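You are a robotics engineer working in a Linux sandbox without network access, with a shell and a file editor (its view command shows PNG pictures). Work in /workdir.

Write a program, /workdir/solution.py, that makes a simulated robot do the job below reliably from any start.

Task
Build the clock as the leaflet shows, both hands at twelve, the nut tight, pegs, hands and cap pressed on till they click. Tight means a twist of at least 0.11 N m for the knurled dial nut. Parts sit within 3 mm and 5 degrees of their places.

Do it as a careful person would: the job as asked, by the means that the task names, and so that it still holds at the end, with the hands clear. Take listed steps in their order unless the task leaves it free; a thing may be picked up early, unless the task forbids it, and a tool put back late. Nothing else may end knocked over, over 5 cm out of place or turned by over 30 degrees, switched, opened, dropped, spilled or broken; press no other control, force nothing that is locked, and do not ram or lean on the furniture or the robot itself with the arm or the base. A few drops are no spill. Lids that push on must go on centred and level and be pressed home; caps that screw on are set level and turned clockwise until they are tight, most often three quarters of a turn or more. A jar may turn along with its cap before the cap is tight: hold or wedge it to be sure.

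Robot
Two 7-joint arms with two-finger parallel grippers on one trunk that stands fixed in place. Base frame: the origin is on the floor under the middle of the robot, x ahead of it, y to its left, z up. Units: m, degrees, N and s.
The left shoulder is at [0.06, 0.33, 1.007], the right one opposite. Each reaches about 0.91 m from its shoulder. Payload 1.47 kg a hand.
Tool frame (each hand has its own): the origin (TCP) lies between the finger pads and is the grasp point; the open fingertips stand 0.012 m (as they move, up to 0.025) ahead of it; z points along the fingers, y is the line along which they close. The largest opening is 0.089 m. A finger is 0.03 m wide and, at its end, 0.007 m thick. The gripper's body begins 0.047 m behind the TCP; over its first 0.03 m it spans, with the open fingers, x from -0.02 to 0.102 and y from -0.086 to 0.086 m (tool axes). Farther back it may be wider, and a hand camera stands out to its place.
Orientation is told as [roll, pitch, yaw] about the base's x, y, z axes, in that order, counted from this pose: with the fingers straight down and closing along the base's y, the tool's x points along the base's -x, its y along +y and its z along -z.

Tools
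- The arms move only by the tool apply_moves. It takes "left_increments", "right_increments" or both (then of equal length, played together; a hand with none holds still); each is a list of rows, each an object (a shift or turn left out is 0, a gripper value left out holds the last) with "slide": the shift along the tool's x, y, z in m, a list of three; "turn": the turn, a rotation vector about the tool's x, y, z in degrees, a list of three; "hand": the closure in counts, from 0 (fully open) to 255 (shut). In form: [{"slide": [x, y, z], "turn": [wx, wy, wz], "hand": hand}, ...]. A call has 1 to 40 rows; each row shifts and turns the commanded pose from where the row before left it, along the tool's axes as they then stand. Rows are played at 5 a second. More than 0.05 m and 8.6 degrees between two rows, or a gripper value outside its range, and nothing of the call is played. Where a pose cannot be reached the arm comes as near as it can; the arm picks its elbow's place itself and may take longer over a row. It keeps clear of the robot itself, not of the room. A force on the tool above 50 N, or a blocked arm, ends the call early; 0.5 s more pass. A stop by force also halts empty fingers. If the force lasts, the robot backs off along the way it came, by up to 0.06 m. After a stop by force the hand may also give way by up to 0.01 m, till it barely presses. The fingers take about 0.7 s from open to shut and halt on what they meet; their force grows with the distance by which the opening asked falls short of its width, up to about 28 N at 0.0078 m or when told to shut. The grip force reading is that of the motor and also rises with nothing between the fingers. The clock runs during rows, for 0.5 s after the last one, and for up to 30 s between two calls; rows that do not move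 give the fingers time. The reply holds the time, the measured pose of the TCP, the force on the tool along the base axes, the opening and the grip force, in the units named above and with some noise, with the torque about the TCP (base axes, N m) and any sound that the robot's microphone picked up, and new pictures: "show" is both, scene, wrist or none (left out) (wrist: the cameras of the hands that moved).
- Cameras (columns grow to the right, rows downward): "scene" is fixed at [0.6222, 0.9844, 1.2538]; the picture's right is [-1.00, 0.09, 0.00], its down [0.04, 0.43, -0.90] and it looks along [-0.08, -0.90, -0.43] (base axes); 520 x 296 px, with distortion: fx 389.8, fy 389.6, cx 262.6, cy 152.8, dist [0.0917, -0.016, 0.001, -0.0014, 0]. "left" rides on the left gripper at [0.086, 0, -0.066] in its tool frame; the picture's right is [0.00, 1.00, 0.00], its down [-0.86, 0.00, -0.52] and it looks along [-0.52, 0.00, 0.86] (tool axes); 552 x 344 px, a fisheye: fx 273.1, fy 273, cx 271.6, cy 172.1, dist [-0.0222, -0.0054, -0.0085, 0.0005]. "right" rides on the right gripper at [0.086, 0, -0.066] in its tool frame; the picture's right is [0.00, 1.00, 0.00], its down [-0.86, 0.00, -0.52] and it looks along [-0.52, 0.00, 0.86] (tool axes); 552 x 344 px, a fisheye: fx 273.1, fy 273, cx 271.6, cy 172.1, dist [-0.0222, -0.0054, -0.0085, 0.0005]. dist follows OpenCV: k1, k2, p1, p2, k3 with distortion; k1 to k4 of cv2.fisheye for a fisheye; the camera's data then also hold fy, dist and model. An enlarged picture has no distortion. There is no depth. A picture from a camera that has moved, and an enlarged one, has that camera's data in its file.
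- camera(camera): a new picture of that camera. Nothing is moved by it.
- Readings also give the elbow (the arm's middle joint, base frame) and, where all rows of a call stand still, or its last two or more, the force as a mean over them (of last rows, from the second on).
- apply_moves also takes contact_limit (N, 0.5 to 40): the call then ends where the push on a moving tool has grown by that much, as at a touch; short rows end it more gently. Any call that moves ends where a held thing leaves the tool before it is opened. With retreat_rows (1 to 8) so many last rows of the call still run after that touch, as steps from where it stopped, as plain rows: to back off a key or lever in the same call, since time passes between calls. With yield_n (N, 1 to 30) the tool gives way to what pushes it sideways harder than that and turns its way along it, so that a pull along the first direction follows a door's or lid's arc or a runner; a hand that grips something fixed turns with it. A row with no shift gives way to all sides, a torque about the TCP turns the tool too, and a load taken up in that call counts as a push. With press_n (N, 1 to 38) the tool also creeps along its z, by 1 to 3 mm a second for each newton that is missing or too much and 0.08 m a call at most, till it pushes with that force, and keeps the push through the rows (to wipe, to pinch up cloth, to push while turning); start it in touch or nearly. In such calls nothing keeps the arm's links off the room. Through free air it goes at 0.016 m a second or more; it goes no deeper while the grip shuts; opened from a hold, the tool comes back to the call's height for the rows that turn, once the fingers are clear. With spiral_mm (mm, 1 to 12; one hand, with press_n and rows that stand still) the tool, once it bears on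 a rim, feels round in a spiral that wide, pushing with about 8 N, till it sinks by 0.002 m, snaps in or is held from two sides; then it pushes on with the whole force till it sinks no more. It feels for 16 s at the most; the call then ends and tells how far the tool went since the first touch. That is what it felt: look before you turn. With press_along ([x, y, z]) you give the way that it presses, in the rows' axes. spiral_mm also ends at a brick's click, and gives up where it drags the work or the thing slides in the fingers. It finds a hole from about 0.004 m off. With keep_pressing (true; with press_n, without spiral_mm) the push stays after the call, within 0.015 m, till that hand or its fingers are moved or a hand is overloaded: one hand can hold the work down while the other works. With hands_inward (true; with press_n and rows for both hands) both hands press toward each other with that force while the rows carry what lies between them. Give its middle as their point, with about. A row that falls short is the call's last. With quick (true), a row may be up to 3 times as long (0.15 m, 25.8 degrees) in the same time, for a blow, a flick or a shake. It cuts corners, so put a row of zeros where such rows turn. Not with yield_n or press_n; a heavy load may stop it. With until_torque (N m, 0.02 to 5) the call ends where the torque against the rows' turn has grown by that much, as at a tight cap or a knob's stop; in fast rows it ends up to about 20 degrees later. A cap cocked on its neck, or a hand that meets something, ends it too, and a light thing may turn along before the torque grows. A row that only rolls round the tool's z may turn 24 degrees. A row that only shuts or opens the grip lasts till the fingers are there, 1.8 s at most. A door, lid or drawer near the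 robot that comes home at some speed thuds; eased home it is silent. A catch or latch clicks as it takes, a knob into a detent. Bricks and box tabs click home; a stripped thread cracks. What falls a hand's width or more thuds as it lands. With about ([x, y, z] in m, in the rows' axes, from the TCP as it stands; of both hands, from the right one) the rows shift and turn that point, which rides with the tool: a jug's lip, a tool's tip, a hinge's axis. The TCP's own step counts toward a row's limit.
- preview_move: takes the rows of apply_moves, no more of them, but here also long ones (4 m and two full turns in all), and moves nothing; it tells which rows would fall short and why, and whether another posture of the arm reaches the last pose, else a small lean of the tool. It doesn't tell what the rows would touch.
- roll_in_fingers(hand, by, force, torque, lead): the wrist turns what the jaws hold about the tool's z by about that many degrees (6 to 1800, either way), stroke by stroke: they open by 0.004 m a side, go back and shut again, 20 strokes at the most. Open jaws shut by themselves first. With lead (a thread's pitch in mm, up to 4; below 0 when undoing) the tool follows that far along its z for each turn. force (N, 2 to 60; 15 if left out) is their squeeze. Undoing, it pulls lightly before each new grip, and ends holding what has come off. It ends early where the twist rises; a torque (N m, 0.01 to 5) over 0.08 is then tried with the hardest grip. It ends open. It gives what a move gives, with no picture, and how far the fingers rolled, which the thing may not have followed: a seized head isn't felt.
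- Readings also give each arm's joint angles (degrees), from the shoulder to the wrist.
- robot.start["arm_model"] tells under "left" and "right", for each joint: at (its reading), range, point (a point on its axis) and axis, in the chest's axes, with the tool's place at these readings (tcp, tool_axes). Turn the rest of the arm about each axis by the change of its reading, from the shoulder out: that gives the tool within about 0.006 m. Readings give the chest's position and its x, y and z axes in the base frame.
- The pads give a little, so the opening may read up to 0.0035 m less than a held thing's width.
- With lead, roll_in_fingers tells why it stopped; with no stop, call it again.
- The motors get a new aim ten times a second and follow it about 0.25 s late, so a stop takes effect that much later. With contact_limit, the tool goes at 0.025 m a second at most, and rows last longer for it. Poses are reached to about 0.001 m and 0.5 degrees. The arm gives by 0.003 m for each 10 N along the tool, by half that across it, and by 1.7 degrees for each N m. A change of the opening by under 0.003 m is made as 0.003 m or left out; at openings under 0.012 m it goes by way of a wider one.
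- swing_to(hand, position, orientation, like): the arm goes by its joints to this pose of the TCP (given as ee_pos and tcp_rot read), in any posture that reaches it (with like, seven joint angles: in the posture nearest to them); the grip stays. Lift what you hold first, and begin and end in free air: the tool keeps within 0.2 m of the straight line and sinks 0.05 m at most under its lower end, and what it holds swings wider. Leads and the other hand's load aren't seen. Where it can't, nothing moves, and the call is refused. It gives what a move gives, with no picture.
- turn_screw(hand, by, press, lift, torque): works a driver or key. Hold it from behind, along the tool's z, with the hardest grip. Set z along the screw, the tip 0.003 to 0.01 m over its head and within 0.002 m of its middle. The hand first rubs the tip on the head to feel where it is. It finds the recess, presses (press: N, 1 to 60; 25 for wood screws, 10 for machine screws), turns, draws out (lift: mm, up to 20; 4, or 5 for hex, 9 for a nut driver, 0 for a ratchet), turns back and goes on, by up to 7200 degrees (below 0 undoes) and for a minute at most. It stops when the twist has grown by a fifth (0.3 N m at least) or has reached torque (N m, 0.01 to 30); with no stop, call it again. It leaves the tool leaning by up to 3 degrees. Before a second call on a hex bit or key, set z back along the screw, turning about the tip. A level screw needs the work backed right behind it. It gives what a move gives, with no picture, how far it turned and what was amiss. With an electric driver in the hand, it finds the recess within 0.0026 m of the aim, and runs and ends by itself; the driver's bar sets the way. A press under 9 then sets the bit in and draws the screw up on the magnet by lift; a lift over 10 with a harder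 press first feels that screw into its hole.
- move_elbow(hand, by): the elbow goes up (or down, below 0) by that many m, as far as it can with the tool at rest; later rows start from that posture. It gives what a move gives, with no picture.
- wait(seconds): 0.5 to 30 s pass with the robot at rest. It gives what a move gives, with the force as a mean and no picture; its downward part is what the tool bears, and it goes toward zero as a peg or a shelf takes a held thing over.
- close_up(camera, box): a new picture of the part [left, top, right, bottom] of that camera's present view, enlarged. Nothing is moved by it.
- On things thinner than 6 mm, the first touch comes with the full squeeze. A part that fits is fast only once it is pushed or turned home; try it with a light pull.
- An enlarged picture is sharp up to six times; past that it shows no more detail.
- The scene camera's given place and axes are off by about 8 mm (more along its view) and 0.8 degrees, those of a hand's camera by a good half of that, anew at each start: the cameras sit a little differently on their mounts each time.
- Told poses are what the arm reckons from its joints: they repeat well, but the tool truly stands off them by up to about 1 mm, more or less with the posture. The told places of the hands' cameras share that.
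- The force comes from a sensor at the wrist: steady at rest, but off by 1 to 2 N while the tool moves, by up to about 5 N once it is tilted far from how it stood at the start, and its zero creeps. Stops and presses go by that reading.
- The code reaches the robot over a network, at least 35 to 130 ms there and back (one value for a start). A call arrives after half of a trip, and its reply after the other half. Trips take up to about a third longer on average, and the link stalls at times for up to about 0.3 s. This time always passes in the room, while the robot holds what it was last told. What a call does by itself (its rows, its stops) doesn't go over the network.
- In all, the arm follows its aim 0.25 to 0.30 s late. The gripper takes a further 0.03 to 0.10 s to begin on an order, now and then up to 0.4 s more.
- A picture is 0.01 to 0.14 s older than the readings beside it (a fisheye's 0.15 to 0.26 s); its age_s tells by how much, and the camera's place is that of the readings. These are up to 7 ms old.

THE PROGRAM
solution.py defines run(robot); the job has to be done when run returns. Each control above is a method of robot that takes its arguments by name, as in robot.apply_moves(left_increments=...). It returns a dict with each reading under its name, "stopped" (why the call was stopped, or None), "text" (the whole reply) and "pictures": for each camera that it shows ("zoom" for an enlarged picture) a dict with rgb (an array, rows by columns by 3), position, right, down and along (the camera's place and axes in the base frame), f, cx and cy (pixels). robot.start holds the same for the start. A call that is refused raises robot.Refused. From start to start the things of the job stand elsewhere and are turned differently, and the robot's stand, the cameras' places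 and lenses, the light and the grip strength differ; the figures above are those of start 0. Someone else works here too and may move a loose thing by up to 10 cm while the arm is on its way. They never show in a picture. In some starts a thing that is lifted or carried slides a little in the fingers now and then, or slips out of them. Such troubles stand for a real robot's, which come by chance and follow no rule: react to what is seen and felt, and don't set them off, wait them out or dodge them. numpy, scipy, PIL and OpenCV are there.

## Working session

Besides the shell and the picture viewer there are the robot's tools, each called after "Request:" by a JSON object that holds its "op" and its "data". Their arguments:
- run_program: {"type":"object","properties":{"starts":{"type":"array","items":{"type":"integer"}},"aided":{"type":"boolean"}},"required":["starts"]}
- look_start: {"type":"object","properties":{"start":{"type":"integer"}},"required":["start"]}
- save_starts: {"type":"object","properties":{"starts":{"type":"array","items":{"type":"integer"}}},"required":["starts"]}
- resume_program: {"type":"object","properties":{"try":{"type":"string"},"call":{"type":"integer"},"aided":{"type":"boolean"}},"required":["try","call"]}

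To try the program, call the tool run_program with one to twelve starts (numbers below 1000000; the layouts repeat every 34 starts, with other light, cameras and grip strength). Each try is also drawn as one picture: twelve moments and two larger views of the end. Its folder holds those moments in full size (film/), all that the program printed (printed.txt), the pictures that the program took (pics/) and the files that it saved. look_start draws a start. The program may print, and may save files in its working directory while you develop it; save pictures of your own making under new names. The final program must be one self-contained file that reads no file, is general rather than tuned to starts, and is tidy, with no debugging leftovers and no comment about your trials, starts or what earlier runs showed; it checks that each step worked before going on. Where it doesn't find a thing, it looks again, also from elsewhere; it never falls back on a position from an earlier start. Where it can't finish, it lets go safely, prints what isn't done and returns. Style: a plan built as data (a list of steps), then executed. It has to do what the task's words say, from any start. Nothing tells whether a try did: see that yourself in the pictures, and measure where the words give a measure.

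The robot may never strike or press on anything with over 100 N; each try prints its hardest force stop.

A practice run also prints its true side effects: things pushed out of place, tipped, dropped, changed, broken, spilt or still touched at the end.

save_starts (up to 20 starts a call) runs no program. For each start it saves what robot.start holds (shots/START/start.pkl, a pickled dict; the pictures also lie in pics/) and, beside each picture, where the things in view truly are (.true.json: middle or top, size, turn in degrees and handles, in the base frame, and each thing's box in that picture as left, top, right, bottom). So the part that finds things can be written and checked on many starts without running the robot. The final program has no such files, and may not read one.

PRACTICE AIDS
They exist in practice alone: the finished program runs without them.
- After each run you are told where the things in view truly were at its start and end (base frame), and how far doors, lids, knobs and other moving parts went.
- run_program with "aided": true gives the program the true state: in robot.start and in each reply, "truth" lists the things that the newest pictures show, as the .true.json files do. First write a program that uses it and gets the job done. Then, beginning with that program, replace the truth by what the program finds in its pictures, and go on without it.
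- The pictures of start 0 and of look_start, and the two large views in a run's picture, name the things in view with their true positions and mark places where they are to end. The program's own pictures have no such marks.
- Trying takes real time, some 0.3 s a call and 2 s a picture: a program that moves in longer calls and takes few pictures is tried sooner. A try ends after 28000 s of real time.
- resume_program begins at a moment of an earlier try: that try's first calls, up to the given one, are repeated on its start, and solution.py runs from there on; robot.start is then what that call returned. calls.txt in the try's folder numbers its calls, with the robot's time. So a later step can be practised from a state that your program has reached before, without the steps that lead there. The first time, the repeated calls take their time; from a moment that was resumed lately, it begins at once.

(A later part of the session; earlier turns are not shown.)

```bash
cd /workdir && cat src/b_calib.py src/c_parts.py
```

```text
# ---------------------------------------------------------------- holes

def brightness(rgb):
    return np.log(rgb.mean(axis=-1) + 15.0)


def dark_holes(chart, radius):
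    """The middles of round dark spots of about this radius on an even, lighter ground."""
    light = chart.blurred(brightness(chart.rgb), 0.25 * MM)
    depth = chart.blurred(light, 2.0 * radius) - chart.blurred(light, 0.5 * radius)
    spokes = circle(1.0, count=24)[:, :2]
    size, found = radius / chart.pitch, []
    for middle in peaks(depth * chart.valid, 0.15, size)[:150]:
        around = middle + 1.6 * size * spokes
        ground = sample(light, around)
        if sample(chart.valid, around).min() < 0.5 or np.percentile(ground, 15) - sample(light, middle[None]) < 0.3:
            continue
        plain, width = -np.exp(light), size
        for _ in range(2):
            offsets, _ = falling_edges(plain, middle + width * spokes, spokes, 0.5 * size)
            terms, kept = np.column_stack([spokes, np.ones(len(spokes))]), np.ones(len(spokes), bool)
            for _ in range(3):
                change = np.linalg.lstsq(terms[kept], offsets[kept], rcond=None)[0]
                misfit = np.abs(offsets - terms @ change)
                kept = misfit <= np.percentile(misfit, 75)
            middle, width = middle + change[:2], width + change[2]
        if 0.7 < width / size < 1.35 and np.median(misfit) < 0.08 * size:
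            found.append(middle)
    return chart.points(np.reshape(found, (-1, 2)))


def ring_places(ring):
    """The twelve places of a ring given as x, y, z, radius and heading of the first place."""
    return ring[:3] + ring[3] * np.array([level(ring[4] - 30 * hour) for hour in range(12)])


def rings_among(holes, least=9):
    """Level rings of twelve places, of about the clock's size, on which enough of the holes lie."""
    flat, rings = holes[:, 0] + 1j * holes[:, 1], []
    hours = np.exp(2j * np.pi * np.arange(12) / 12)
    for a in flat:
        for b in flat[(abs(flat - a) > 0.024) & (abs(flat - a) < 0.042)]:
            spoke = (b - a) / (hours[1] - 1)
            middle = a - spoke
            if any(abs(middle - complex(*ring[:2])) < 0.02 for ring in rings):
                continue
            for slack in (0.006, 0.003):
                gaps = abs((middle + spoke * hours)[:, None] - flat)
                seen = gaps.min(axis=1) < slack
                if seen.sum() < least:
                    break
                terms = np.column_stack([np.ones(seen.sum()), hours[seen]])
                middle, spoke = np.linalg.lstsq(terms, flat[gaps.argmin(axis=1)[seen]], rcond=None)[0]
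            else:
                rings.append(np.array([middle.real, middle.imag, holes[0, 2], abs(spoke),
                                       np.degrees(np.angle(spoke))]))
    return rings


def match(places, holes, slack):
    """Pairs of places and holes that lie near each other: their two lists of indices."""
    if not len(holes):
        return np.zeros(0, int), np.zeros(0, int)
    gaps = np.linalg.norm(places[:, None] - holes, axis=2)
    near = np.nonzero(gaps.min(axis=1) < slack)[0]
    return near, gaps.argmin(axis=1)[near]


# ---------------------------------------------------------------- calibration

# Straight stretches of a finger's outline: tool x, distance from the pad, distance from the tip.
FINGER_EDGES = MM * np.array([[[-14.62, -0.05, -28.0], [-14.62, -0.05, -8.0]],
                              [[-9.0, -0.06, -1.44], [9.0, -0.06, -1.44]],
                              [[15.55, 3.0, -2.24], [15.55, 6.2, -2.24]],
                              [[15.86, 6.89, -11.0], [15.86, 6.89, -6.0]]])


def on_finger(points, opening, sign):
    return (points + [0.0, opening / 2, tip_reach(opening)]) * [1, sign, 1]


def finger_marks(view, opening, reach):
    """Pixels on the fingers' straight edges: (finger, edge, pixels) for each edge that is seen."""
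    dark = -cv2.GaussianBlur(view.rgb.mean(axis=2), (0, 0), 0.8)
    marks = []
    for sign in (-1, 1):
        inside = view.pixels(on_finger(MM * np.array([0.0, 4.0, -12.0]), opening, sign))
        for edge in FINGER_EDGES:
            pixels = view.pixels(on_finger(np.linspace(*edge, 8), opening, sign))
            if not view.shows(pixels, 12).all():
                continue
            normal = unit((pixels[-1] - pixels[0]) @ [[0, 1], [-1, 0]])
            normal *= np.sign(normal @ (pixels.mean(axis=0) - inside))
            offsets, slopes = falling_edges(dark, pixels, np.tile(normal, (8, 1)), reach)
            pixels = pixels + offsets[:, None] * normal
            good = (slopes > 10) & (sample(dark, pixels - 4 * normal) > -70)
            marks.append((sign, edge, pixels[good]))
    return marks


def solve_mount(arm, ring, sightings, finger_views):
    """Fits the camera's error on its mount, and the ring, to the holes and the fingers seen."""
    told_mount = arm.told_mount

    def misfits(x, marks):
        error, places = x[5:11], ring_places(x[:5])
        parts = [(view.pixels(places[hours], told.nudged(error)) - pixels).ravel() / 2
                 for view, told, hours, pixels in sightings]
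        parts.append(error / np.repeat([6 * MM, 0.008], 3))
        for (view, opening), change, seen in zip(finger_views, x[11:], marks):
            parts.append([change / (0.03 * MM if opening > WIDEST - MM else 0.3 * MM)])
            for sign, edge, pixels in seen:
                a, b = view.pixels(on_finger(edge, opening + change, sign), told_mount.nudged(error))
                parts.append((pixels - a) @ unit((b - a) @ [[0, 1], [-1, 0]]))
        return np.concatenate(parts)

    x, marks = np.r_[ring, arm.mount_error, np.zeros(len(finger_views))], [[] for _ in finger_views]
    steps = np.r_[[MM] * 4, 1.0, [MM] * (len(x) - 5)]
    for reach in (2.5 * MM, 1.0 * MM, 0.4 * MM, None):
        x = least_squares(misfits, x, x_scale=steps, loss="soft_l1", args=(marks,)).x
        if reach:
            for view, _ in finger_views:
                view.pose = told_mount.nudged(x[5:11])
            marks = [finger_marks(view, opening + change, reach * view.f / 0.11)
                     for (view, opening), change in zip(finger_views, x[11:])]
    count = sum(len(pixels) for seen in marks for _, _, pixels in seen)
    left = np.abs(misfits(x, marks))
    holes = sum(pixels.size for _, _, _, pixels in sightings)
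    if count < 80 or np.percentile(left[:holes], 95) > 1.5 or np.median(left[holes:]) > 0.6:
        raise Trouble("the camera's place on the hand is unsure")
    return x[:5], x[5:11]


def calibrate(arm, ring):
    """Finds how the camera sits on the hand, and returns the case's ring of holes."""
    bearing, sightings, finger_views = arm.bearing(ring[:3]), [], []
    for shift, distance, swing, tilt in ((0.0, 0.30, 0, 25), (0.05, 0.26, 0, 25), (-0.05, 0.26, 0, 25),
                                         (0.0, 0.26, 30, 35), (0.0, 0.26, -30, 35), (0.0, 0.20, 0, 25)):
        arm.move(arm.aim(ring[:3] + shift * level(bearing + 90), distance, bearing + swing, tilt), rest=3)
        picture = arm.picture(arm.pose.local(ring[:3]), 0.085)
        told = told_pose(picture)
        arm.told_mounts.append(arm.pose.inverse() @ told)
        view = View(picture, told.nudged(arm.mount_error))
        holes = dark_holes(Chart(view, Pose(ring[:3]), 0.11, 0.3 * MM), 0.042 * ring[3])
        for seen in rings_among(holes, 7)[:1]:
            seen[4] = ring[4] + wrap(seen[4] - ring[4], 30)
            hours, found = match(ring_places(seen), holes, 2 * MM)
            sightings.append((view, told, hours, view.pixels(holes[found])))
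    for opening, sides, radius in ((0.014, [0], 0.025), (0.044, [0], 0.04), (WIDEST, [-1, 1], 0.03)):
        arm.jaws(opening)
        for side in sides:
            middle = [0.0, side * opening / 2, tip_reach(opening) - 0.008]
            finger_views.append((arm.hand_view(middle, radius), arm.opening))
    if len(sightings) < 4:
        raise Trouble("the case's holes are not seen well enough")
    ring, arm.mount_error = solve_mount(arm, ring, sightings, finger_views)
    return ring


# ---------------------------------------------------------------- the parts

# The kit's measures are in its own millimetres; their true size is taken from the case.
CASE_TOP, DIAL_TOP, TRAY_FLOOR, POCKET_FLOOR, MOVEMENT_TOP, SHAFT_TIP = 23.6, 27.4, 5.8, 5.8, 21.8, 58.5
DIAL_RADIUS, RING_RADIUS, PIN_TOP = 88.75, 60.0, 13.2


def turned_part(*rings):
    """A convex piece with these (radius, height) rings."""
    return np.vstack([circle(*ring) for ring in rings])


def blade(half, root, shoulder, tip, thick):
    return np.array([[x, side * y, z] for x, y in ((root, half), (shoulder, half), (tip, 0.2))
                     for side in (-1, 1) for z in (0, thick)])


def is_upright(pose):
    return pose.R[2, 2] > 0.9


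def is_lying(pose):
    return abs(pose.R[2, 2]) < 0.7


def blobs(chart, field, size, least, spacing):
    smooth = chart.blurred(chart.drawn(field), size) * chart.valid
    return chart.points(peaks(smooth, least, spacing / chart.pitch))


def round_spots(chart, field, inside, outside, least):
    """Places where the field is higher on a circle than on a wider one, nearly all the way round."""
    smooth = chart.blurred(chart.drawn(field), 0.3 * (outside - inside))
    moved = lambda by: cv2.warpAffine(smooth, np.c_[np.eye(2), -by / chart.pitch], smooth.shape[::-1],
                                      borderMode=cv2.BORDER_REPLICATE)
    steps = np.sort([moved(inside * way) - moved(outside * way) for way in circle(1, count=12)[:, :2]], axis=0)
    return chart.points(peaks(steps[3:8].mean(axis=0) * chart.valid, least, inside / chart.pitch)[:24])


def best_heading(view, origins, probes, mm):
    """The level pose, of all headings about these origins, at which the probes read highest.

    A probe is a field, points of the part, and their weight. The origin is the middle of the first probe.
    """
    poses = [Pose(origin - R @ probes[0][1].mean(axis=0) * mm, R)
             for origin in origins for R in (spin(UP, heading) for heading in range(0, 360, 4))]
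    score = sum(weight * sample(field, view.pixels(np.array([pose(mm * points) for pose in poses]))).mean(axis=1)
                for field, points, weight in probes)
    return poses[int(np.argmax(score))], score.max()


def hanger_shown(view, case, mm):
    """The share of the red hanger and post that is seen where a case of this pose has them."""
    points = case(mm * np.vstack([circle(6, 5, 8) + [97, 0, 0], block((84, 88), (-2, 2), (31,))]))
    return np.mean(sample(view.tint("red"), view.pixels(points)) * view.unhidden(points))


class Part:
    """A kind of part: its shape, which stands on z = 0, and how to tell it in a picture."""

    name, colour, pieces = "", "", []
    rests = (TRAY_FLOOR, 0.0)      # heights at which it may lie
    spared = np.zeros((0, 3))      # points of it that the fingers keep off
    plain = 18.0                   # its likeness in a plain view
    side, keyed, soft = "right", False, False

    def __init__(self, mm):
        self.mm = mm

    def field(self, view):
        return view.tint(self.colour)

    def layers(self, view, pose):
        """Pairs of a field and the pieces whose outline shows in it."""
        return [(self.field(view), self.pieces)]

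    @property
    def extent(self):
        """The radius of a ball about its origin that holds it, with some room."""
        return np.linalg.norm(np.vstack(self.pieces), axis=1).max() * self.mm + 0.01

    def must_tip(self, pose):
        return not is_upright(pose)

    def convinces(self, views, pose):
        """Whether what was fitted is this part and not something like it."""
        return self.likeness(views, pose) > 0.4 * self.plain

    def solid(self, pose, pieces=None):
        return [pose(piece * self.mm) for piece in pieces or self.pieces]

    def chart(self, view, middle, height, half):
        pitch = max(0.35 * MM, 1 / view.scale_at(middle))
        return Chart(view, Pose(middle + height * self.mm * UP), half, pitch)

    def likeness(self, views, pose):
        """By how much the fields fall across the outline, summed along it."""
        total = 0.0
        for view in views:
            step = 1.5 * MM * view.scale_at(pose.p)
            for field, pieces in self.layers(view, pose):
                solid = self.solid(pose, pieces)
                ends, shares, normals = outline(view, solid, step)
                pixels = view.pixels(between(solid, ends, shares))
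                total += np.sum(sample(field, pixels - step * normals) - sample(field, pixels + step * normals))
        return total / len(views)

    def fit(self, views, pose, spread, **options):
        """The pose that fits the pictures, and how well; spread is along the pose's own axes (mm, degrees)."""
        def shape(pieces):
            return lambda x: self.solid(pose.nudged(x), pieces)

        spread = np.maximum(spread, 1e-3) * np.repeat([MM, np.pi / 180], 3)
        sights = [(view, field, shape(pieces)) for view in views for field, pieces in self.layers(view, pose)]
        x, quality = fit_outline(sights, np.zeros(6), spread, **options)
        return pose.nudged(x), quality

    def fit_at_rest(self, views, pose):
        """Like fit, for a part that lies somewhere; its height is free only if there are several views."""
        upright, several = np.abs(pose.R[2]) > 0.7, len(views) > 1
        return self.fit(views, pose, np.r_[np.where(upright, 3.0 * several, 3.0),
                                           np.where(upright, 8.0, 1.5 * several)])

    def sightings(self, views, middle, half, rests, tries, may_rest=lambda pose, rest: True):
        """The poses at which the part may lie about a point of the table, each with its quality, the best first."""
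        guesses = [guess for rest in rests for guess in self.guesses(views[-1], middle + rest * self.mm * UP, half)
                   if may_rest(guess, rest)]
        groups = []
        for guess in sorted(guesses, key=lambda guess: -self.likeness(views, guess)):
            group = next((group for group in groups if apart(group[0].p, guess.p) < 0.011), None)
            groups.append([guess]) if group is None else group.append(guess)
        merit = lambda fit: fit[1] * self.likeness(views, fit[0])
        return sorted((max((self.fit_at_rest(views, guess) for guess in group[:tries]), key=merit)
                       for group in groups[:12]), key=merit, reverse=True)


class Movement(Part):
    name, colour, width, height = "movement", "red", 52.8, 16.0
    side, keyed, plain = "left", True, 42.0
    body = block((-28.5, 28.5), (-25.5, 25.5), (0, 16))
    label = block((18.4, 29.2), (-10.4, 10.4), (15.9, 16))
    tab = block((28, 39.7), (-9.4, 9.4), (0, 5.7))
    shaft = [cylinder(3.6, 16, 30), cylinder(2.7, 30, 39), turned_part((1.6, 39), (1.6, 52), (1.1, 52.5))]
    pieces = [body, label, tab, *shaft]

    def layers(self, view, pose):
        return [(self.field(view), [self.label, self.tab]), (view.light, self.shaft)]

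    def guesses(self, view, floor, half):
        red, brass = self.field(view), view.tint("wood", ("grey",))
        chart, found = self.chart(view, floor, 16, half + 0.025), []
        probes = [(red, block((20, 24, 28), (-8, 0, 8), (16,)), 1), (red, block((32, 38), (-7, 7), (5,)), 0.5),
                  (red, block((20, 26), (-14, 14), (16,)), -0.5), (red, block((14,), (-8, 0, 8), (16,)), -0.5),
                  (brass, circle(2.8, 22, 6), 0.7), (brass, circle(15, 16, 8), -1)]
        for spot in blobs(chart, red, 5 * MM, 0.3, 0.02)[:4]:
            origins = spot + MM * block(range(-9, 10, 3), range(-9, 10, 3), (0,))
            pose, score = best_heading(view, origins, probes, self.mm)
            found += [pose] * int(score > 1.0)
        return found


class Sleeve(Part):
    """The movement's white sleeve, seen against the dial's sun or against brass."""

    pieces = [cylinder(2.7, 37, 45), cylinder(1.6, 45, SHAFT_TIP)]

    def field(self, view):
        return view.tint("grey", ("yellow",))


class Dial(Part):
    name, side, thickness = "dial", "left", 3.8
    rests, pieces = (38.6,), [cylinder(DIAL_RADIUS, 0, thickness)]
    holes = ring_places(np.array([0, 0, thickness, RING_RADIUS, 0]))

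    def fit_holes(self, view, pose, spread=(20, 20, 20, 5, 5, 10)):
        """Its pose from its twelve holes, starting from a guess."""
        holes, spread, x = self.holes * self.mm, np.array(spread) * np.repeat([MM, np.pi / 180], 3), np.zeros(6)
        for slack in (0.014, 0.003):
            face = pose.nudged(x) @ Pose(self.thickness * self.mm * UP)
            seen = dark_holes(Chart(view, face, 0.1, 0.3 * MM), 2.9 * self.mm)
            hours, found = match(pose.nudged(x)(holes), seen, slack)
            if len(hours) < 6:
                raise Trouble("the dial is not where it should be")
            misses = lambda x: (view.pixels(pose.nudged(x)(holes[hours])) - view.pixels(seen[found])).ravel()
            x = least_squares(lambda x: np.r_[misses(x), x / spread], x, x_scale=spread, loss="soft_l1").x
        return pose.nudged(x)

    def guesses(self, view, floor, half):
        holes = dark_holes(Chart(view, Pose(floor + self.thickness * self.mm * UP), half, 0.5 * MM), 2.9 * self.mm)
        found = []
        for ring in rings_among(holes, 8):
            headings = ring[4] + np.arange(0, 360, 30)
            scores = [self.signs_of_twelve(view, ring, heading) for heading in headings]
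            log('twelve', np.round(scores, 2))
            if max(scores) > 0.4:
                middle = view.pose.p + (ring[:3] - view.pose.p) * RING_RADIUS * self.mm / ring[3]
                found.append(Pose(middle - self.thickness * self.mm * UP, spin(UP, headings[np.argmax(scores)])))
        return found

    @staticmethod
    def signs_of_twelve(view, ring, heading):
        """How plainly the rim has a dark notch at this heading and the blue wave opposite."""
        rim = ring[:3] + ring[3] * 84 / RING_RADIUS * np.array([level(heading + turn)
                                                                for turn in (0, -7, 7, 155, 180, 205)])
        seen, pixels = view.unhidden(rim), view.pixels(rim)
        light, blue = sample(view.light, pixels), sample(view.tint("blue", ("grey",)), pixels) * seen
        return max(light[1:3].min() - light[0], 0) * seen[:3].all() + blue[3:].mean()


class RoundPart(Part):
    radius, height, contrast = 0.0, 0.0, 0.25

    @property
    def pieces(self):
        return [cylinder(self.radius, 0, self.height)]

    @property
    def width(self):
        return 2 * self.radius

    def guesses(self, view, floor, half):
        chart = self.chart(view, floor, self.height / 2, half)
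        spots = round_spots(chart, self.field(view), (self.radius - 2) * self.mm,
                            (self.radius + 2.5) * self.mm, self.contrast)
        return [Pose(spot - self.height / 2 * self.mm * UP) for spot in spots]

    def centred(self, view, spot, floor, height, axis):
        """The pose with its z along the axis whose middle is so high, on the line of sight to the spot."""
        middle = view.on_plane(view.pixels(spot), floor + height * self.mm * UP)
        return Pose(middle - self.height / 2 * self.mm * axis, axes_about(axis, UP))

    def on_its_side(self, view, spot, floor):
        return [self.centred(view, spot, floor, self.radius, level(heading)) for heading in range(0, 360, 15)]


class RubberWasher(RoundPart):
    name, radius, height, rests, contrast = "rubber washer", 12.0, 1.8, (PIN_TOP, TRAY_FLOOR, 0.0), 0.12
    side, soft = "left", True

    def field(self, view):
        return -view.light


class BrassWasher(RoundPart):
    name, radius, height, rests = "brass washer", 9.9, 1.6, (PIN_TOP, TRAY_FLOOR, 0.0)
    side, plain = "left", 28.0

    def field(self, view):
        return view.warmth


class Nut(RoundPart):
    name, radius, height, plain = "nut", 9.6, 7.9, 27.0

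    def field(self, view):
        return view.warmth


class Cap(RoundPart):
    name, colour, radius, height = "cap", "yellow", 6.0, 9.0


class Peg(RoundPart):
    """Its origin is under the head, and its z runs from the stem to the head."""

    radius, height, stem, stem_width, socket = 6.0, 9.5, 12.0, 4.7, 14.0
    pieces = [turned_part((6, 0), (6, 8.6), (5.1, 9.5)), turned_part((1.3, -12), (2.35, -10.9), (2.35, 0))]

    def __init__(self, mm, colour):
        self.mm, self.colour, self.name = mm, colour, colour + " peg"

    def must_tip(self, pose):
        return not is_lying(pose)

    def layers(self, view, pose):
        return [(self.field(view), self.pieces[:1] if is_upright(pose) else self.pieces)]

    def convinces(self, views, pose):
        """The cap has no stem, and a hand's blade is longer than one."""
        axis = pose(block((0,), (0,), (4, -9.5, -19, -27)) * self.mm)
        head, stem, *beyond = np.median([sample(self.field(view), view.pixels(axis)) for view in views], axis=0)
        return super().convinces(views, pose) and (is_upright(pose) or stem > 0.4 * head > min(beyond))

    def guesses(self, view, floor, half):
        found = []
        for spot in blobs(self.chart(view, floor, self.radius, half), self.field(view), 3 * MM, 0.3, 0.008)[:10]:
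            found += self.on_its_side(view, spot, floor) + [
                self.centred(view, spot, floor, self.socket + self.height / 2, UP),
                self.centred(view, spot, floor, self.height / 2, -UP)]
        return found


class Crown(Part):
    """A peg's head or the cap as the hand that holds it sees it: the side is pale, the upper edge is plain."""

    def __init__(self, part):
        self.mm, self.colour, edge = part.mm, part.colour, part.height - 0.9
        self.pieces = [cylinder(part.radius, edge - 0.1, edge), cylinder(part.radius, 0, edge)]

    def layers(self, view, pose):
        tint = view.tint(self.colour, ("grey", "blue"))
        return [(self.field(view), self.pieces[:1]), (np.minimum(tint, 0.4), self.pieces[1:])]


class Hand(RoundPart):
    """Its origin is under the hub, and its x runs along the blade."""

    blade, keyed, plain, spared = None, True, 45.0, block(range(12, 31, 3), (0,), (2,))

    @property
    def pieces(self):
        return [cylinder(self.radius, 0, self.height), self.blade]

    def guesses(self, view, floor, half):
        field, found = self.field(view), []
        along = np.linspace(12, self.blade[:, 0].max() - 8, 6)
        probes = [(field, circle(self.radius - 2, self.height / 2, 8), 1), (field, block(along, (0,), (1,)), 1),
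                  (field, block(along[2:], (-8, 8), (1,)), -1), (field, circle(self.radius + 4, 3, 8)[1:], -1)]
        for spot in blobs(self.chart(view, floor, self.height / 2, half), field, 4 * MM, 0.25, 0.012)[:6]:
            pose, score = best_heading(view, spot + MM * block((-3, 0, 3), (-3, 0, 3), (0,)), probes, self.mm)
            found += [pose] * int(score > 0.7)
        return found


class HourHand(Hand):
    name, colour, radius, height, blade = "hour hand", "red", 7.9, 7.0, blade(3.8, 5, 25, 33.3, 2.4)


class MinuteHand(Hand):
    name, colour, radius, height, blade = "minute hand", "blue", 6.75, 6.3, blade(2.9, 5, 43, 51, 1.5)
```

```bash
cd /workdir && cat src/d_grips.py; sed -n 1,230p src/e_bench.py
```

```text
# ---------------------------------------------------------------- choosing a grip

def ceiling(view, scale):
    """How high above the table what each pixel shows may reach: a tray's rim, a socket, or anything else."""
    size = int(10 * MM * scale) | 1
    broad = cv2.morphologyEx(binary_fill_holes(view.colourful()).astype(np.uint8), cv2.MORPH_OPEN,
                             cv2.getStructuringElement(cv2.MORPH_ELLIPSE, (size, size)))
    painted = np.max([view.tint(colour) for colour in PALETTE if colour not in ("grey", "wood")], axis=0) > 0.4
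    return np.where(painted, 60.0, TRAY_FLOOR + np.where(broad, Peg.socket, 5.5))


def surroundings(views, part, pose, table):
    """Points on the things round a part: what is colourful in all views, the last of them from above."""
    solid, top, count = part.solid(pose), views[-1], 0
    floor = np.r_[pose.p[:2], np.vstack(solid)[:, 2].min()]
    across, up = np.arange(-45, 45.1, 1.25), np.arange(1, 29, 1.0)
    cells = floor + MM * np.stack(np.meshgrid(across, across, up), axis=-1)
    filled = sample(top.silhouette(solid, 0.8 * MM), top.pixels(cells)) < 0.5
    filled &= cells[..., 2] < table + part.mm * sample(ceiling(top, top.scale_at(floor)), top.pixels(cells))
    for view in views:
        pixels = view.pixels(cells)
        filled &= ~view.shows(pixels) | (sample(view.colourful(), pixels) > 0.5)
        count = count + view.shows(pixels)
    filled = binary_opening(filled & (count > 1), np.ones((2, 2, 2)))
    return cells[filled & ~binary_erosion(filled)]


def pinch(point, heading, tilt, width, back=None):
    """The tool's pose at which the pads' lower corners stand either side of a point, so far behind it."""
    R = lean(heading, tilt)
    back = 3 * MM * np.cos(np.radians(2 * tilt)) if back is None else back
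    lift = 31 * MM * np.sin(np.radians(max(-tilt, 0)))
    return Pose(point - back * level(heading) + lift * UP - R @ [-15 * MM, 0.0, tip_reach(width)], R)


class Grip:
    """A way to hold a part: its pose in the tool's frame, its width there, and how awkward that is."""

    def __init__(self, part, pose, tool, width, room, cost=0.0, tips=False):
        self.part, self.held, self.width = part, tool.inverse() @ pose, width
        self.opening, self.cost, self.tips, self.source = width + room, cost, tips, pose
        self.ready = False             # whether the part can be fitted from this grip

    def tool(self, pose):
        """Where the tool is when the part has this pose."""
        return pose @ self.held.inverse()

    def upright(self, point, heading):
        """Where the tool is when it leans toward the heading and the part stands upright at the point."""
        R = lean(heading, np.degrees(np.arctan2(self.held.R[0, 2], -self.held.R[2, 2])))
        return Pose(point - R @ self.held.p, R)


ROOMS = ((9 * MM, 0.0), (4.5 * MM, 0.5))


def upright_grips(part, pose, heading, lows, tilts):
    """Grips across a part that stands as it is to end; lows and tilts are listed from the best on."""
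    width = part.width * part.mm
    return [Grip(part, pose, pinch(pose.p + low * MM * UP, heading + turn, tilt, width), width, room,
                 cost + abs(turn) / 100 + 0.3 * lows.index(low) + 0.2 * tilts.index(tilt))
            for turn in range(-80, 81, 20) for low in lows for tilt in tilts for room, cost in ROOMS]


def stem_grips(peg, pose):
    """Grips on the stem of a lying peg that leave its head free for the other hand."""
    width, heading = peg.stem_width * peg.mm, heading_of(pose.R[:, 2])
    return [Grip(peg, pose, pinch(pose.p - 4.8 * peg.mm * UP, heading, 0, width, (31 + gap) * MM),
                 width, 0.8 * room, cost + 0.15 * gap) for gap in (2.5, 5) for room, cost in ROOMS]


def contacts(points, heading):
    """Where two pads that close across the heading first touch a solid with these corners."""
    across = np.outer((-1, 1), points @ level(heading + 90))
    return np.array([points[side > side.max() - 0.3 * MM].mean(axis=0) for side in across])


def ways_to_pinch(part, pose):
    """Headings across which a part can be pinched, each with the two contacts, the floor under them and a cost."""
    solid, lying = part.solid(pose), is_lying(pose)
    body = np.vstack(solid) if lying else solid[0]
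    axis, floor = heading_of(pose.R[:, 2 if lying else 0]), body[:, 2].min()
    ways = [(axis + turn, contacts(body, axis + turn), floor, 0.4 * (lying and turn % 90 > 0))
            for turn in range(0, 360, 15)]
    if isinstance(part, Peg) and not is_upright(pose):
        stem = pose(part.mm * circle(part.stem_width / 2, -8 if lying else -6))
        ways += [(axis + turn, contacts(stem, axis + turn), floor if lying else pose.p[2], 0.0)
                 for turn in range(0, 360, 180 if lying else 15)]
    return ways


# Leans of the tool, each with how far behind the contacts the pads' lower corners stand (mm).
STANCES = ((0, 15), (0, 4), (0, 27), (-5, 4), (13, 2.5), (27, 2), (45, 0))


def loose_grips(part, pose, bearing):
    """Grips that do to carry a part to a free place; some of them can tip it over there."""
    grips, body = [], part.solid(pose)[0]
    for heading, touch, floor, cost in ways_to_pinch(part, pose):
        width, span = np.abs((touch[1] - touch[0]) @ np.column_stack([level(heading + 90), level(heading)]))
        tips = not is_lying(pose) or abs(wrap(heading - heading_of(pose.R[:, 2]))) < 1
        for (tilt, back), low in product(STANCES, (1.2, 3.2, 5.5) if width > 6 * MM else (1.2,)):
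            tool = pinch(np.r_[touch.mean(axis=0)[:2], floor + low * MM], heading, tilt, width,
                         back * MM + span / 2 * np.sign(15 - back))
            on_pads = (np.abs(tool.local(touch)) < [14 * MM, 1, tip_reach(width) - 0.3 * MM]).all()
            if on_pads and gap_to_boxes(tool.local(body), finger_boxes(width + MM)) > 0:
                awkward = cost + abs(wrap(heading - bearing)) / 400 + abs(back - 15) / 50 + abs(tilt) / 80 + low / 8
                grips += [Grip(part, pose, tool, width, room, awkward + more, tips and tilt < 0) for room, more in ROOMS]
    return grips


def footprint(grip, pose):
    """Points of a part and of the fingertips that open round it."""
    fingers = block(np.linspace(-16, 16, 7) * MM, np.outer((-1, 1), grip.opening / 2 + np.array([0, 8 * MM])).ravel(),
                    (tip_reach(grip.opening), tip_reach(grip.opening) - 12 * MM))
    corners = np.vstack([piece[::max(1, len(piece) // 8)] for piece in grip.part.solid(pose)])
    return np.vstack([grip.tool(pose)(fingers), *np.linspace(pose.p, corners, 4)])


def clearance(grip, things):
    """How far the hand stays from the nearest of the points while it closes for a grip."""
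    tool = grip.tool(grip.source)
    boxes = np.vstack([hand_boxes(grip.opening), finger_boxes(grip.width + 2 * MM)])
    low = np.array([lowest(tool, box[None]) for box in boxes]) < things[:, 2].max(initial=0) + 5 * MM
    return gap_to_boxes(tool.local(things), boxes[low])


def best_grip(arm, grips, things, least):
    """The grip within reach that keeps best clear of the things, if by the least gap; else None."""
    best, most = None, -np.inf
    for grip in sorted(grips, key=lambda grip: grip.cost):
        if 2.0 - grip.cost <= most:
            break
        if arm.reaches(grip.tool(grip.source)):
            gap = clearance(grip, things)
            worth = min(gap / MM, 2.0) - grip.cost
            if gap >= least and worth > most and arm.can_take(grip.tool(grip.source)):
                best, most = grip, worth
    return best


# ---------------------------------------------------------------- the work place

# Offsets at which to feel for a hole, the nearest first, in units of their spacing.
FEELERS = [np.zeros(3)] + [ring * level(60 * (k + 0.5) / ring) for ring in (1, 2) for k in range(6 * ring)]


class Bench:
    """What is known of the table and the clock, and the ways of handling things on them.

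    Each arm keeps its own idea of the clock's pose, as the arms' errors differ; its origin is on the table.
    """

    def __init__(self, robot):
        self.left, self.right = self.arms = Arm(robot, "left"), Arm(robot, "right")
        self.left.clock = self.right.clock = Pose([0.68, 0.0, 0.74])
        self.mm, self.middle = MM, None
        self.face, self.pegs = CASE_TOP, {}
        self.landmark = None           # the part by which the shaft is told, and its height
        self.laid = {}                 # where a part was last put down or missed
        self.misses = []               # the tool's poses at grips that failed
        self.seen = {"left": [], "right": []}

    def other(self, arm):
        return self.right if arm is self.left else self.left

    def on_table(self, arm, point, height=0.0):
        return np.r_[point[:2], arm.clock.p[2] + height * self.mm]

    def on_clock(self, arm, height):
        return arm.clock + height * self.mm * UP

    def hole(self, arm, hour):
        return arm.clock(self.mm * (RING_RADIUS * level(-30 * hour) + DIAL_TOP * UP))

    def tray(self, side):
        """The middle of the parts that were seen on one side."""
        return np.median(self.seen[side] or [self.middle + [-0.05, 0.3 if side == "left" else -0.3, 0]], axis=0)

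    # -- getting about

    def travel(self, arm, goal, **options):
        """Up, across and down."""
        if apart(goal.p, arm.pose.p) > 0.02 or np.linalg.norm(arm.pose.turn_to(goal)) > 10:
            arm.swing(goal, arm.clock.p[2] + 0.095)
        return arm.move(goal, **{"rest": 3, "step": 0.025, **options})

    def park(self, arm):
        """Takes an arm out of the other's way; the dial waits over the place that it came from."""
        rest = Pose([0.46, np.copysign(0.48, arm.shoulder[1]), arm.shoulder[2]], lean(0, 25))
        if arm.grip and isinstance(arm.grip.part, Dial):
            arm.move(arm.grip.tool(arm.grip.source) + 0.06 * UP, step=0.025)
        elif np.linalg.norm(arm.pose.p - rest.p) > 0.02:
            self.travel(arm, rest, rest=1)

    def use(self, arm):
        """Makes room for an arm."""
        self.park(self.other(arm))
        return arm

    def arm_for(self, point):
        beside = point[1] - self.right.clock.p[1]
        if abs(beside) > 0.09:
            return self.use(self.left if beside > 0 else self.right)
        return self.use(min(self.arms, key=lambda arm: apart(arm.shoulder, point)))

    def look_from(self, arm, point, distance, tilt=20.0, above=12.0, aside=0.0, turn=0.0):
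        """Brings the camera over a point, leaning further where the reach asks for it."""
        for more in sorted(range(-30, 40, 3), key=abs):
            pose = arm.aim(point, distance, arm.bearing(point) + turn, tilt + more, above, aside)
            if arm.reaches(pose) and lowest(pose, hand_boxes(arm.opening)) > arm.clock.p[2] + 0.075:
                return self.travel(arm, pose)
        raise OutOfSight("a place cannot be looked at")

    # -- the clock

    def heading_by_hanger(self, view, ring, table):
        """The heading of twelve o'clock, where the red hanger is; None if that is not seen."""
        scores = [hanger_shown(view, Pose([*ring[:2], table], spin(UP, ring[4] + 30 * hour)), ring[3] / RING_RADIUS)
                  for hour in range(12)]
        return ring[4] + 30 * np.argmax(scores) if max(scores) > 0.25 else None

    def calibrate_arm(self, arm):
        """Seeks the case, and learns from it the camera's mount, the table's height and the kit's size."""
        self.use(arm)
        for shift in [(0, 0), (0, -0.12), (0, 0.12), (-0.1, 0), (0.1, 0)]:
            spot = self.other(arm).clock.p + [*shift, 0.02]
            self.look_from(arm, spot, 0.33, 25, 5)
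            view = arm.view(spot, 0.2)
            for ring in rings_among(dark_holes(Chart(view, Pose(spot), 0.22, 0.5 * MM), 2.7 * MM), 8):
                if self.heading_by_hanger(view, ring, ring[2] - CASE_TOP * MM) is None:
                    continue
                ring = calibrate(arm, ring)
                self.mm = 0.995 * ring[3] / RING_RADIUS
                table = ring[2] - CASE_TOP * self.mm + 1.2 * MM
                self.look_from(arm, ring[:3], 0.28)
                view = arm.view(ring[:3], 0.14)
                around = view.pixels(np.r_[ring[:2], table] + circle(88 * self.mm))
                grey = np.median([sample(view.rgb[..., c], around) for c in range(3)], axis=1)
                arm.grey = arm.grey * grey / grey.mean()
                heading = self.heading_by_hanger(view, ring, table)
                if heading is not None:
                    arm.clock = Pose([*ring[:2], table], spin(UP, heading))
                    self.middle = arm.clock.p
                    log('calibrated', arm.side, pstr(arm.clock), self.mm)
                    return arm.jaws(0.03)
        raise Trouble("the case is not found")

    def see_clock(self, arm, view):
        """Finds the clock in a view by its holes and pegs; tells whether that worked."""
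        face = self.on_clock(arm, self.face).p
        marks = [dark_holes(Chart(view, Pose(face), 0.22, 0.5 * MM), 2.75 * self.mm)]
        for colour in set(self.pegs.values()):
            heads = Chart(view, Pose(face + Peg.height / 2 * self.mm * UP), 0.22, 0.5 * MM)
            marks.append(blobs(heads, view.tint(colour), 4 * MM, 0.3, 0.01)[:16] - heads.plane.p + face)
        before = heading_of(arm.clock.R[:, 0])
        for ring in sorted(rings_among(np.vstack(marks), 7), key=lambda ring: apart(ring[:3], face)):
            heading = self.heading_by_hanger(view, ring, arm.clock.p[2])
            if heading is None and apart(ring[:3], face) < 0.01:
                heading = before + wrap(ring[4] - before, 30)
            if heading is not None and abs(ring[3] / self.mm / RING_RADIUS - 1) < 0.03:
                shift = self.on_table(arm, ring) - arm.clock.p
                log('clock', arm.side, mm3(shift), round(wrap(heading), 2))
                for each in self.arms:
                    each.clock = Pose(each.clock.p + shift, spin(UP, heading))
                return True
        return False

    def sight_clock(self, arm):
        """Looks at the clock, and round about if it has been moved; returns the view."""
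        self.use(arm)
        for shift in [(0, 0), (0, 0.08), (0, -0.08), (-0.08, 0), (0.06, 0)]:
            spot = self.on_clock(arm, self.face).p + [*shift, 0]
            self.look_from(arm, spot, 0.27)
            view = arm.view(spot, 0.16 if any(shift) else 0.125)
            show(view, [], 'clock')
            if self.see_clock(arm, view):
                return view
        raise Trouble("the clock is not found")

    def clock_points(self, arm):
        """Points on the clock as it stands, for the hand to keep clear of."""
        radius = DIAL_RADIUS if self.face == DIAL_TOP else 71.2
        rings = [circle(r, self.face - 1, int(2 * r)) for r in np.arange(radius, 48, -6)]
        posts = [block((0, 83, 90), (-3, 3), range(6, 32, 5)), block((0,), (0,), range(32, 60, 4))]
        pegs = [RING_RADIUS * level(-30 * hour) + circle(Peg.radius, DIAL_TOP + height, 12)
                for hour in self.pegs for height in (4, Peg.height)]
        return arm.clock(self.mm * np.vstack(rings + posts + pegs))

    def find_shaft(self, arm):
        """The foot of the shaft, by a close look from where the arm is."""
        part, height = self.landmark
        view = arm.view(self.on_clock(arm, 45).p, 0.025)
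        pose, quality = part.fit([view], self.on_clock(arm, height), (2, 2, 0, 0, 0, 2))
        log('shaft', mm3(pose.p - self.on_clock(arm, height).p), round(quality, 2))
        show(view, [part.solid(pose)], 'shaft')
        if quality < 0.4:
            raise Trouble("the shaft is not where it was")
        return self.on_table(arm, pose.p)

    # -- finding parts

    def is_built_in(self, arm, point):
        """Whether what is seen at a point is the hanger or something that is fitted already."""
        places = [arm.clock(np.array([97, 0, 0]) * self.mm), arm.clock.p]
        return any(apart(point, place) < 0.012 for place in places + [self.hole(arm, hour) for hour in self.pegs])

    def rests_at(self, arm, part, point):
        if self.face == DIAL_TOP and apart(point, arm.clock.p) < DIAL_RADIUS * self.mm:
            return (DIAL_TOP,)
        if apart(point, arm.clock.p) < 71.2 * self.mm:
            return CASE_TOP, POCKET_FLOOR
        return part.rests

    def overview(self, spot):
        arm = self.arm_for(spot)
        self.look_from(arm, self.on_table(arm, spot), 0.31, 16, 15)
        return arm, arm.view(self.on_table(arm, spot), 0.15)

    def spot(self, arm, view, part, middle):
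        """The poses in an overview at which the part seems to lie, each after its doubts, the best first."""
        rests = {*part.rests, *self.rests_at(arm, part, arm.clock.p)}
        found = []
        for pose, quality in part.sightings([view], self.on_table(arm, middle), 0.14, rests, 1,
                                            lambda pose, rest: rest in self.rests_at(arm, part, pose.p)):
            log('  spot', part.name, mm3(pose.p), round(quality, 2), round(part.likeness([view], pose), 1))
            plainness = part.likeness([view], pose) / part.plain
            if (quality > 0.45 or plainness > 0.8) and not self.is_built_in(arm, pose.p):
                faint = plainness < 0.65 or quality < 0.45
                failures = sum(apart(miss.p, pose.p) < 0.025 for miss in self.misses)
                found.append((faint + 0.5 * failures + 0.2 * (quality < 0.8) + 0.1 * (not is_upright(pose)), pose))
                if not faint and all(apart(pose.p, old) > 0.015 for old in self.seen[arm.side]):
                    self.seen[arm.side].append(pose.p)
        return sorted(found, key=lambda entry: entry[0])

    def candidates(self, part):
        """Places to look for a part: where it was left, its side of the table, then all the rest."""
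        first = self.laid.pop(part.name, None)
        if first is not None:
            yield first
        spots = self.middle + block((-0.11, 0.07), np.arange(-0.54, 0.55, 0.18), (0,))
        near = self.tray(part.side) if first is None else first
        spots = spots[np.argsort(apart(spots, near))]
        for middles in ([near, *spots[:4]], spots[4:], spots[:8] + [-0.05, 0.08, 0]):
            doubtful = []
            for middle in middles:
                try:
                    arm, view = self.overview(middle)
                except OutOfSight:
                    continue
                show(view, [], 'over')
                for doubts, pose in self.spot(arm, view, part, middle)[:3]:
                    if doubts < 1:
                        yield pose.p
                    elif all(apart(pose.p, other) > 0.01 for other in doubtful):
                        doubtful.append(pose.p)
            yield from doubtful[:5]

    def inspect(self, arm, part, spot):
        """Looks at a place from three sides; returns the part's pose there and the things round it, or None."""
        rests, views = self.rests_at(arm, part, spot), []
        middle = self.on_table(arm, spot, rests[0] + 6)
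        for tilt, aside in ((38, 30), (38, -30), (16, 0)):
            self.look_from(arm, middle, 0.22, tilt, 15, aside)
            views.append(arm.view(middle, 0.045 + part.extent))
        for pose, quality in part.sightings(views, self.on_table(arm, spot), 0.025, rests, 3)[:1]:
            log('inspect', part.name, pstr(pose), 'tilt %.0f' % angle_between(pose.R[:, 2], UP), round(quality, 2), round(part.likeness(views, pose), 1))
            show(views[-1], [part.solid(pose)], 'inspect')
            afloat = part.height < 2 and np.abs((pose.p[2] - arm.clock.p[2]) / self.mm - rests).min() > 2.5
```

```bash
cd /workdir && sed -n 231,470p src/e_bench.py
```

```text
            if quality > 0.5 and part.convinces(views, pose) and not (afloat or self.is_built_in(arm, pose.p)):
                things = [self.clock_points(arm), pose(part.spared * self.mm)]
                if rests == part.rests:
                    things.append(surroundings(views, part, pose, arm.clock.p[2]))
                return pose, np.vstack(things)
        return None

    def find(self, part):
        for spot in self.candidates(part):
            arm = self.arm_for(spot)
            with suppress(OutOfSight):
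                found = self.inspect(arm, part, spot)
                if found:
                    return (arm, *found)
        raise Trouble(f"no {part.name} is found")

    # -- handling parts

    def check_hold(self, arm):
        if not arm.holds():
            raise Trouble(f"the {arm.grip.part.name} is not in the fingers")

    def pick(self, arm, grip):
        part, pose = grip.part, grip.source
        self.laid[part.name] = pose.p
        self.travel(arm, grip.tool(pose) + 0.035 * UP, opening=grip.opening)
        view = arm.view(pose.p, part.extent)
        closer, quality = part.fit_at_rest([view], pose)
        log('close', mm3(closer.p - pose.p), round(quality, 2), 'w %.1f' % (grip.width * 1000), 'cost %.2f' % grip.cost, pstr(grip.held))
        show(view, [part.solid(closer)], 'close')
        if quality < 0.3 or apart(closer.p, pose.p) > 3.5 * MM:
            raise Trouble(f"the {part.name} has moved")
        tool = grip.tool(closer if quality > 0.55 else pose)
        self.misses.append(tool)
        arm.settle(tool + 0.018 * UP, 0.4 * MM, 3)
        if arm.lower(tool, 3, 3 * MM) > (3.5 if part.height < 2 else 2.0) * MM:
            raise Trouble(f"something is in the way of the {part.name}")
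        arm.jaws(0.915 * grip.width if part.soft else 0, rest=1 + 3 * part.soft)
        log('picked', mm3(arm.pose.p - tool.p), 'w %.1f' % (arm.opening * 1000), arm.force, arm.squeeze)
        grip.held.p += arm.pose.local(tool.p) * [1, 0, 1]
        if not grip.ready:
            grip.width = min(grip.width, max(arm.opening, part.height * self.mm))
        arm.grip = grip
        self.check_hold(arm)
        arm.move(arm.pose + 0.018 * UP, step=5 * MM, rest=0)
        self.check_hold(arm)
        self.misses.pop()

    def look_in_hand(self, arm, part, spread):
        """Corrects the held part's pose in the fingers by a picture."""
        self.check_hold(arm)
        held = arm.grip.held
        view = arm.hand_view(held.p, part.extent)
        seen, quality = part.fit([view], held, spread)
        log('in hand', mm3(seen.p - held.p), np.round(held.turn_to(seen), 1), round(quality, 2))
        show(view, [part.solid(seen)], 'hand')
        if quality > 0.5:
            arm.grip.held = seen
        return quality

    def free_room(self, arm):
        """A chart of the place where this arm's parts have lain, and the distance to the nearest thing in it."""
        middle = self.on_table(arm, self.tray(arm.side), TRAY_FLOOR)
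        self.look_from(self.use(arm), middle, 0.3, 16, 15)
        view = arm.view(middle, 0.15)
        chart = Chart(view, Pose(middle + 4 * MM * UP), 0.15, MM)
        points = chart.points(np.stack(np.meshgrid(*[np.arange(len(chart.rgb))] * 2), axis=-1))
        taken = binary_opening(chart.drawn(view.colourful()) > 0.5, np.ones((2, 2)))
        free = ~taken & view.unhidden(points) & (apart(points, arm.clock.p) > 0.115)
        return chart, distance_transform_edt(free) * chart.pitch

    def lay_down(self, arm, chart, room, tip=0.0):
        """Puts what the arm holds on the roomiest place, tipped by so many degrees."""
        grip, part, options = arm.grip, arm.grip.part, []
        tool = grip.tool(grip.source)
        tilt = np.degrees(np.arctan2(tool.R[2, 0], -tool.R[2, 2])) + tip
        shifts = MM * block(range(-40, 81, 4), range(-80, 81, 4), (0,))
        places = self.on_table(arm, chart.plane.p, TRAY_FLOOR) + shifts
        for turn in range(-90, 91, 10):
            pose = Pose(R=lean(arm.bearing(chart.plane.p) + turn, tilt) @ grip.held.R)
            pose = pose + -np.vstack(part.solid(pose))[:, 2].min() * UP
            lying = isinstance(part, Peg) and is_lying(pose)
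            prints = np.vstack([footprint(each, pose) for each in [grip] + (stem_grips(part, pose)[:1] if lying else [])])
            gaps = sample(room, chart.cells(places[:, None] + prints)).min(axis=1)
            askew = angle_between(pose.R[:, 0], arm.clock.R[:, 0]) / 10 if part.keyed else abs(turn) / 60
            worths = np.minimum(gaps / MM, 10) - 25 * np.linalg.norm(shifts, axis=1) - askew
            options += [(worths[best], pose + places[best]) for best in np.argsort(-worths)[:200:4]]
        blocked = []
        for worth, pose in sorted(options, key=lambda option: -option[0]):
            if (arm.reaches(grip.tool(pose) + [0.008, 0, -0.008]) and apart(pose.p, arm.shoulder) < 0.7
                    and all(apart(pose.p, place) > 0.02 for place in blocked)):
                self.travel(arm, grip.tool(pose) + 0.03 * UP, rest=1)
                self.check_hold(arm)
                height = arm.lower(grip.tool(pose) + -0.009 * UP, step=2.5 * MM) - 0.009
                log('laid', mm3(pose.p), 'worth %.1f' % worth, mm3(arm.pose.p - grip.tool(pose).p))
                if height < 3 * MM or len(blocked) > 2:
                    self.laid[part.name] = pose.p
                    return self.release(arm)
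                blocked.append(pose.p)
                arm.rise(0.04)
        raise Trouble(f"there is no free place for the {part.name}")

    def release(self, arm, room=7 * MM):
        arm.grip = None
        arm.jaws(min(arm.opening + room, WIDEST))
        arm.rise(0.045)

    def choose(self, arm, grips, things, least):
        """The best of the grips; those that have failed once count less, and after that not at all."""
        for grip in grips:
            tool = grip.tool(grip.source)
            grip.cost += sum(apart(miss.p, tool.p) < 6 * MM and np.linalg.norm(miss.turn_to(tool)) < 8
                             for miss in self.misses) ** 4
        return best_grip(arm, [grip for grip in grips if grip.cost < 16], things, least)

    def relocate(self, arm, part, pose, things):
        """Carries a part to a free place, and tips it there if it lies on a wrong face."""
        grips = lambda: loose_grips(part, pose, arm.bearing(pose.p))
        tipping = self.choose(arm, [grip for grip in grips() if grip.tips and part.must_tip(pose)], things, 0)
        grip = tipping or self.choose(arm, grips(), things, -3 * MM)
        if grip is None:
            self.misses.append(pose)
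            raise Trouble(f"the {part.name} cannot be gripped")
        log('relocate', 'tips' if tipping else '', 'gap %.1f' % (1000 * clearance(grip, things)))
        room = self.free_room(arm)
        self.pick(arm, grip)
        self.lay_down(arm, *room, 60 if tipping else 0)

    def take(self, part, ready_grips):
        """Picks a part up by one of the grips that ready_grips(arm, pose) lists; returns the arm."""
        for arm in self.arms:
            if arm.grip and arm.grip.ready:
                return self.use(arm)
            if arm.grip:
                self.lay_down(arm, *self.free_room(arm))
        for _ in range(5):
            arm, pose, things = self.find(part)
            grip = self.choose(arm, ready_grips(arm, pose), things, 0.9 * MM)
            if grip:
                grip.ready = True
                self.pick(arm, grip)
                return arm
            self.relocate(arm, part, pose, things)
        raise Trouble(f"the {part.name} does not come to lie so that it can be taken")

    def hand_over(self, giver, tilt):
        """The other hand takes, by its head and leaning so much, the peg that the giver holds by its stem."""
        taker, peg = self.other(giver), giver.grip.part
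        sign, width = np.sign(taker.shoulder[1]), peg.width * self.mm
        offer = spin([0, 1, 0], -30) @ lean(90 * sign, 45 + tilt / 2)

        def taking(pose):
            axes = Pose(pose.p, axes_about(pose.R[:, 2], -offer[:, 2]))
            return Grip(peg, axes, axes @ pinch(2 * MM * UP, 0, tilt, width), width, 11 * MM)

        over_tray = self.on_table(giver, self.tray(giver.side), 100)
        for place in np.linspace([0.6, *over_tray[1:]], [0.56, 0.0, over_tray[2]], 12):
            tool = Pose(place - offer @ giver.grip.held.p, offer)
            grip = taking(tool @ giver.grip.held)
            if giver.reaches(tool) and taker.stretch(grip.tool(grip.source)) < 0.515:
                break
        self.travel(giver, tool + -0.05 * offer[:, 2])
        if self.look_in_hand(giver, peg, (0.3, 2, 2, 3, 2, 0)) < 0.3:
            giver.grip.ready = False
            raise Trouble(f"the {peg.name} sits badly in the fingers")
        grip = taking(tool @ giver.grip.held + (taker.clock.p - giver.clock.p))
        axis = grip.source.R[:, 2]
        self.travel(taker, grip.tool(grip.source) + (0.05 * axis + [0, 0.05 * sign, 0]), opening=grip.opening, rest=1)
        giver.move(tool, step=0.02)
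        pose = giver.pose @ giver.grip.held + (taker.clock.p - giver.clock.p)
        taker.move(taking(pose).tool(taking(pose).source) + 0.018 * axis, step=0.015, rest=3)
        view = taker.view(pose.p, 0.025)
        seen, quality = peg.fit([view], pose, (2, 2, 0.5, 1, 1, 0))
        log('meet', mm3(pose.p), mm3(pose.local(seen.p)), round(quality, 2), 'tilt', tilt, giver.joints, taker.joints)
        show(view, [peg.solid(seen)], 'meet')
        grip = taking(seen if quality > 0.5 else pose)
        taker.move(grip.tool(grip.source), step=4 * MM, contact_limit=4)
        self.check_hold(giver)
        taker.jaws(0)
        log('taken', mm3(taker.pose.p - grip.tool(grip.source).p), 'w %.1f' % (taker.opening * 1000), taker.force)
        grip.held.p += taker.pose.local(grip.tool(grip.source).p) * [1, 0, 1]
        taker.grip, grip.ready, grip.source = grip, True, Pose()
        self.check_hold(taker)
        giver.jaws(0.014)
        giver.grip = None
        giver.move(giver.pose + -0.02 * axis, giver.pose + -(0.02 * axis + 0.08 * offer[:, 2]), step=0.015)
        return self.use(taker)

    def feel_in(self, arm, goal, start, through, spacing):
        """Lowers a held part from start toward the goal, trying round about until it gets under through."""
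        for offset in FEELERS:
            target = goal + spacing * offset
            arm.settle(target + start * UP, 0.3 * MM, 4)
            height = arm.lower(target)
            if height > through and apart(arm.pose.p, target.p) > 0.6 * MM:
                height = arm.lower(Pose([*arm.pose.p[:2], goal.p[2]], goal.R), 3.5)
            log('feel', mm3(spacing * offset), mm3(arm.pose.p - target.p), 'through %.1f' % (through * 1000))
            if height < through:
                return height
            self.check_hold(arm)
            start = height + 2 * MM
        arm.grip.ready = False
        raise Trouble(f"the {arm.grip.part.name} does not go into place")

    def push_home(self, arm, top, opening, travel):
        """Presses on a part with the fingertips until it clicks; top is where its top's middle is when home."""
        for tilt in range(10, 60, 3):
            goal = pinch(top, arm.bearing(top), tilt, opening, back=0.5 * MM)
            if arm.reaches(goal + -0.025 * UP):
                break
        self.travel(arm, goal + (travel + 0.02) * UP, opening=opening)
        arm.settle(goal + (travel + 2 * MM) * UP, 0.4 * MM, 3)
        height = arm.lower(goal + -3 * MM * UP) - 3 * MM
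        log('fingertips', 'tilt', tilt, 'height %.1f' % (height * 1000))
        height -= arm.press(38, height + 3 * MM, goal.local(top))
        arm.rise(0.04)
        return height

    def recover(self):
        """After a trouble: notes what the hands no longer hold, and lifts them clear."""
        for arm in self.arms:
            arm.shift(np.zeros(3))
            if arm.grip and not arm.holds():
                self.laid[arm.grip.part.name], arm.grip = arm.pose.p, None
            if not arm.grip and arm.squeeze > 5:
                arm.jaws(min(arm.opening + 7 * MM, WIDEST))
        if apart(self.left.pose.p, self.right.pose.p) < 0.15:
            for arm in self.arms:
                arm.shift(-0.06 * arm.pose.R[:, 2], step=0.015)
        for arm in self.arms:
            arm.rise(max(0.0, arm.clock.p[2] + 0.095 - lowest(arm.pose, finger_boxes(arm.opening))))
```

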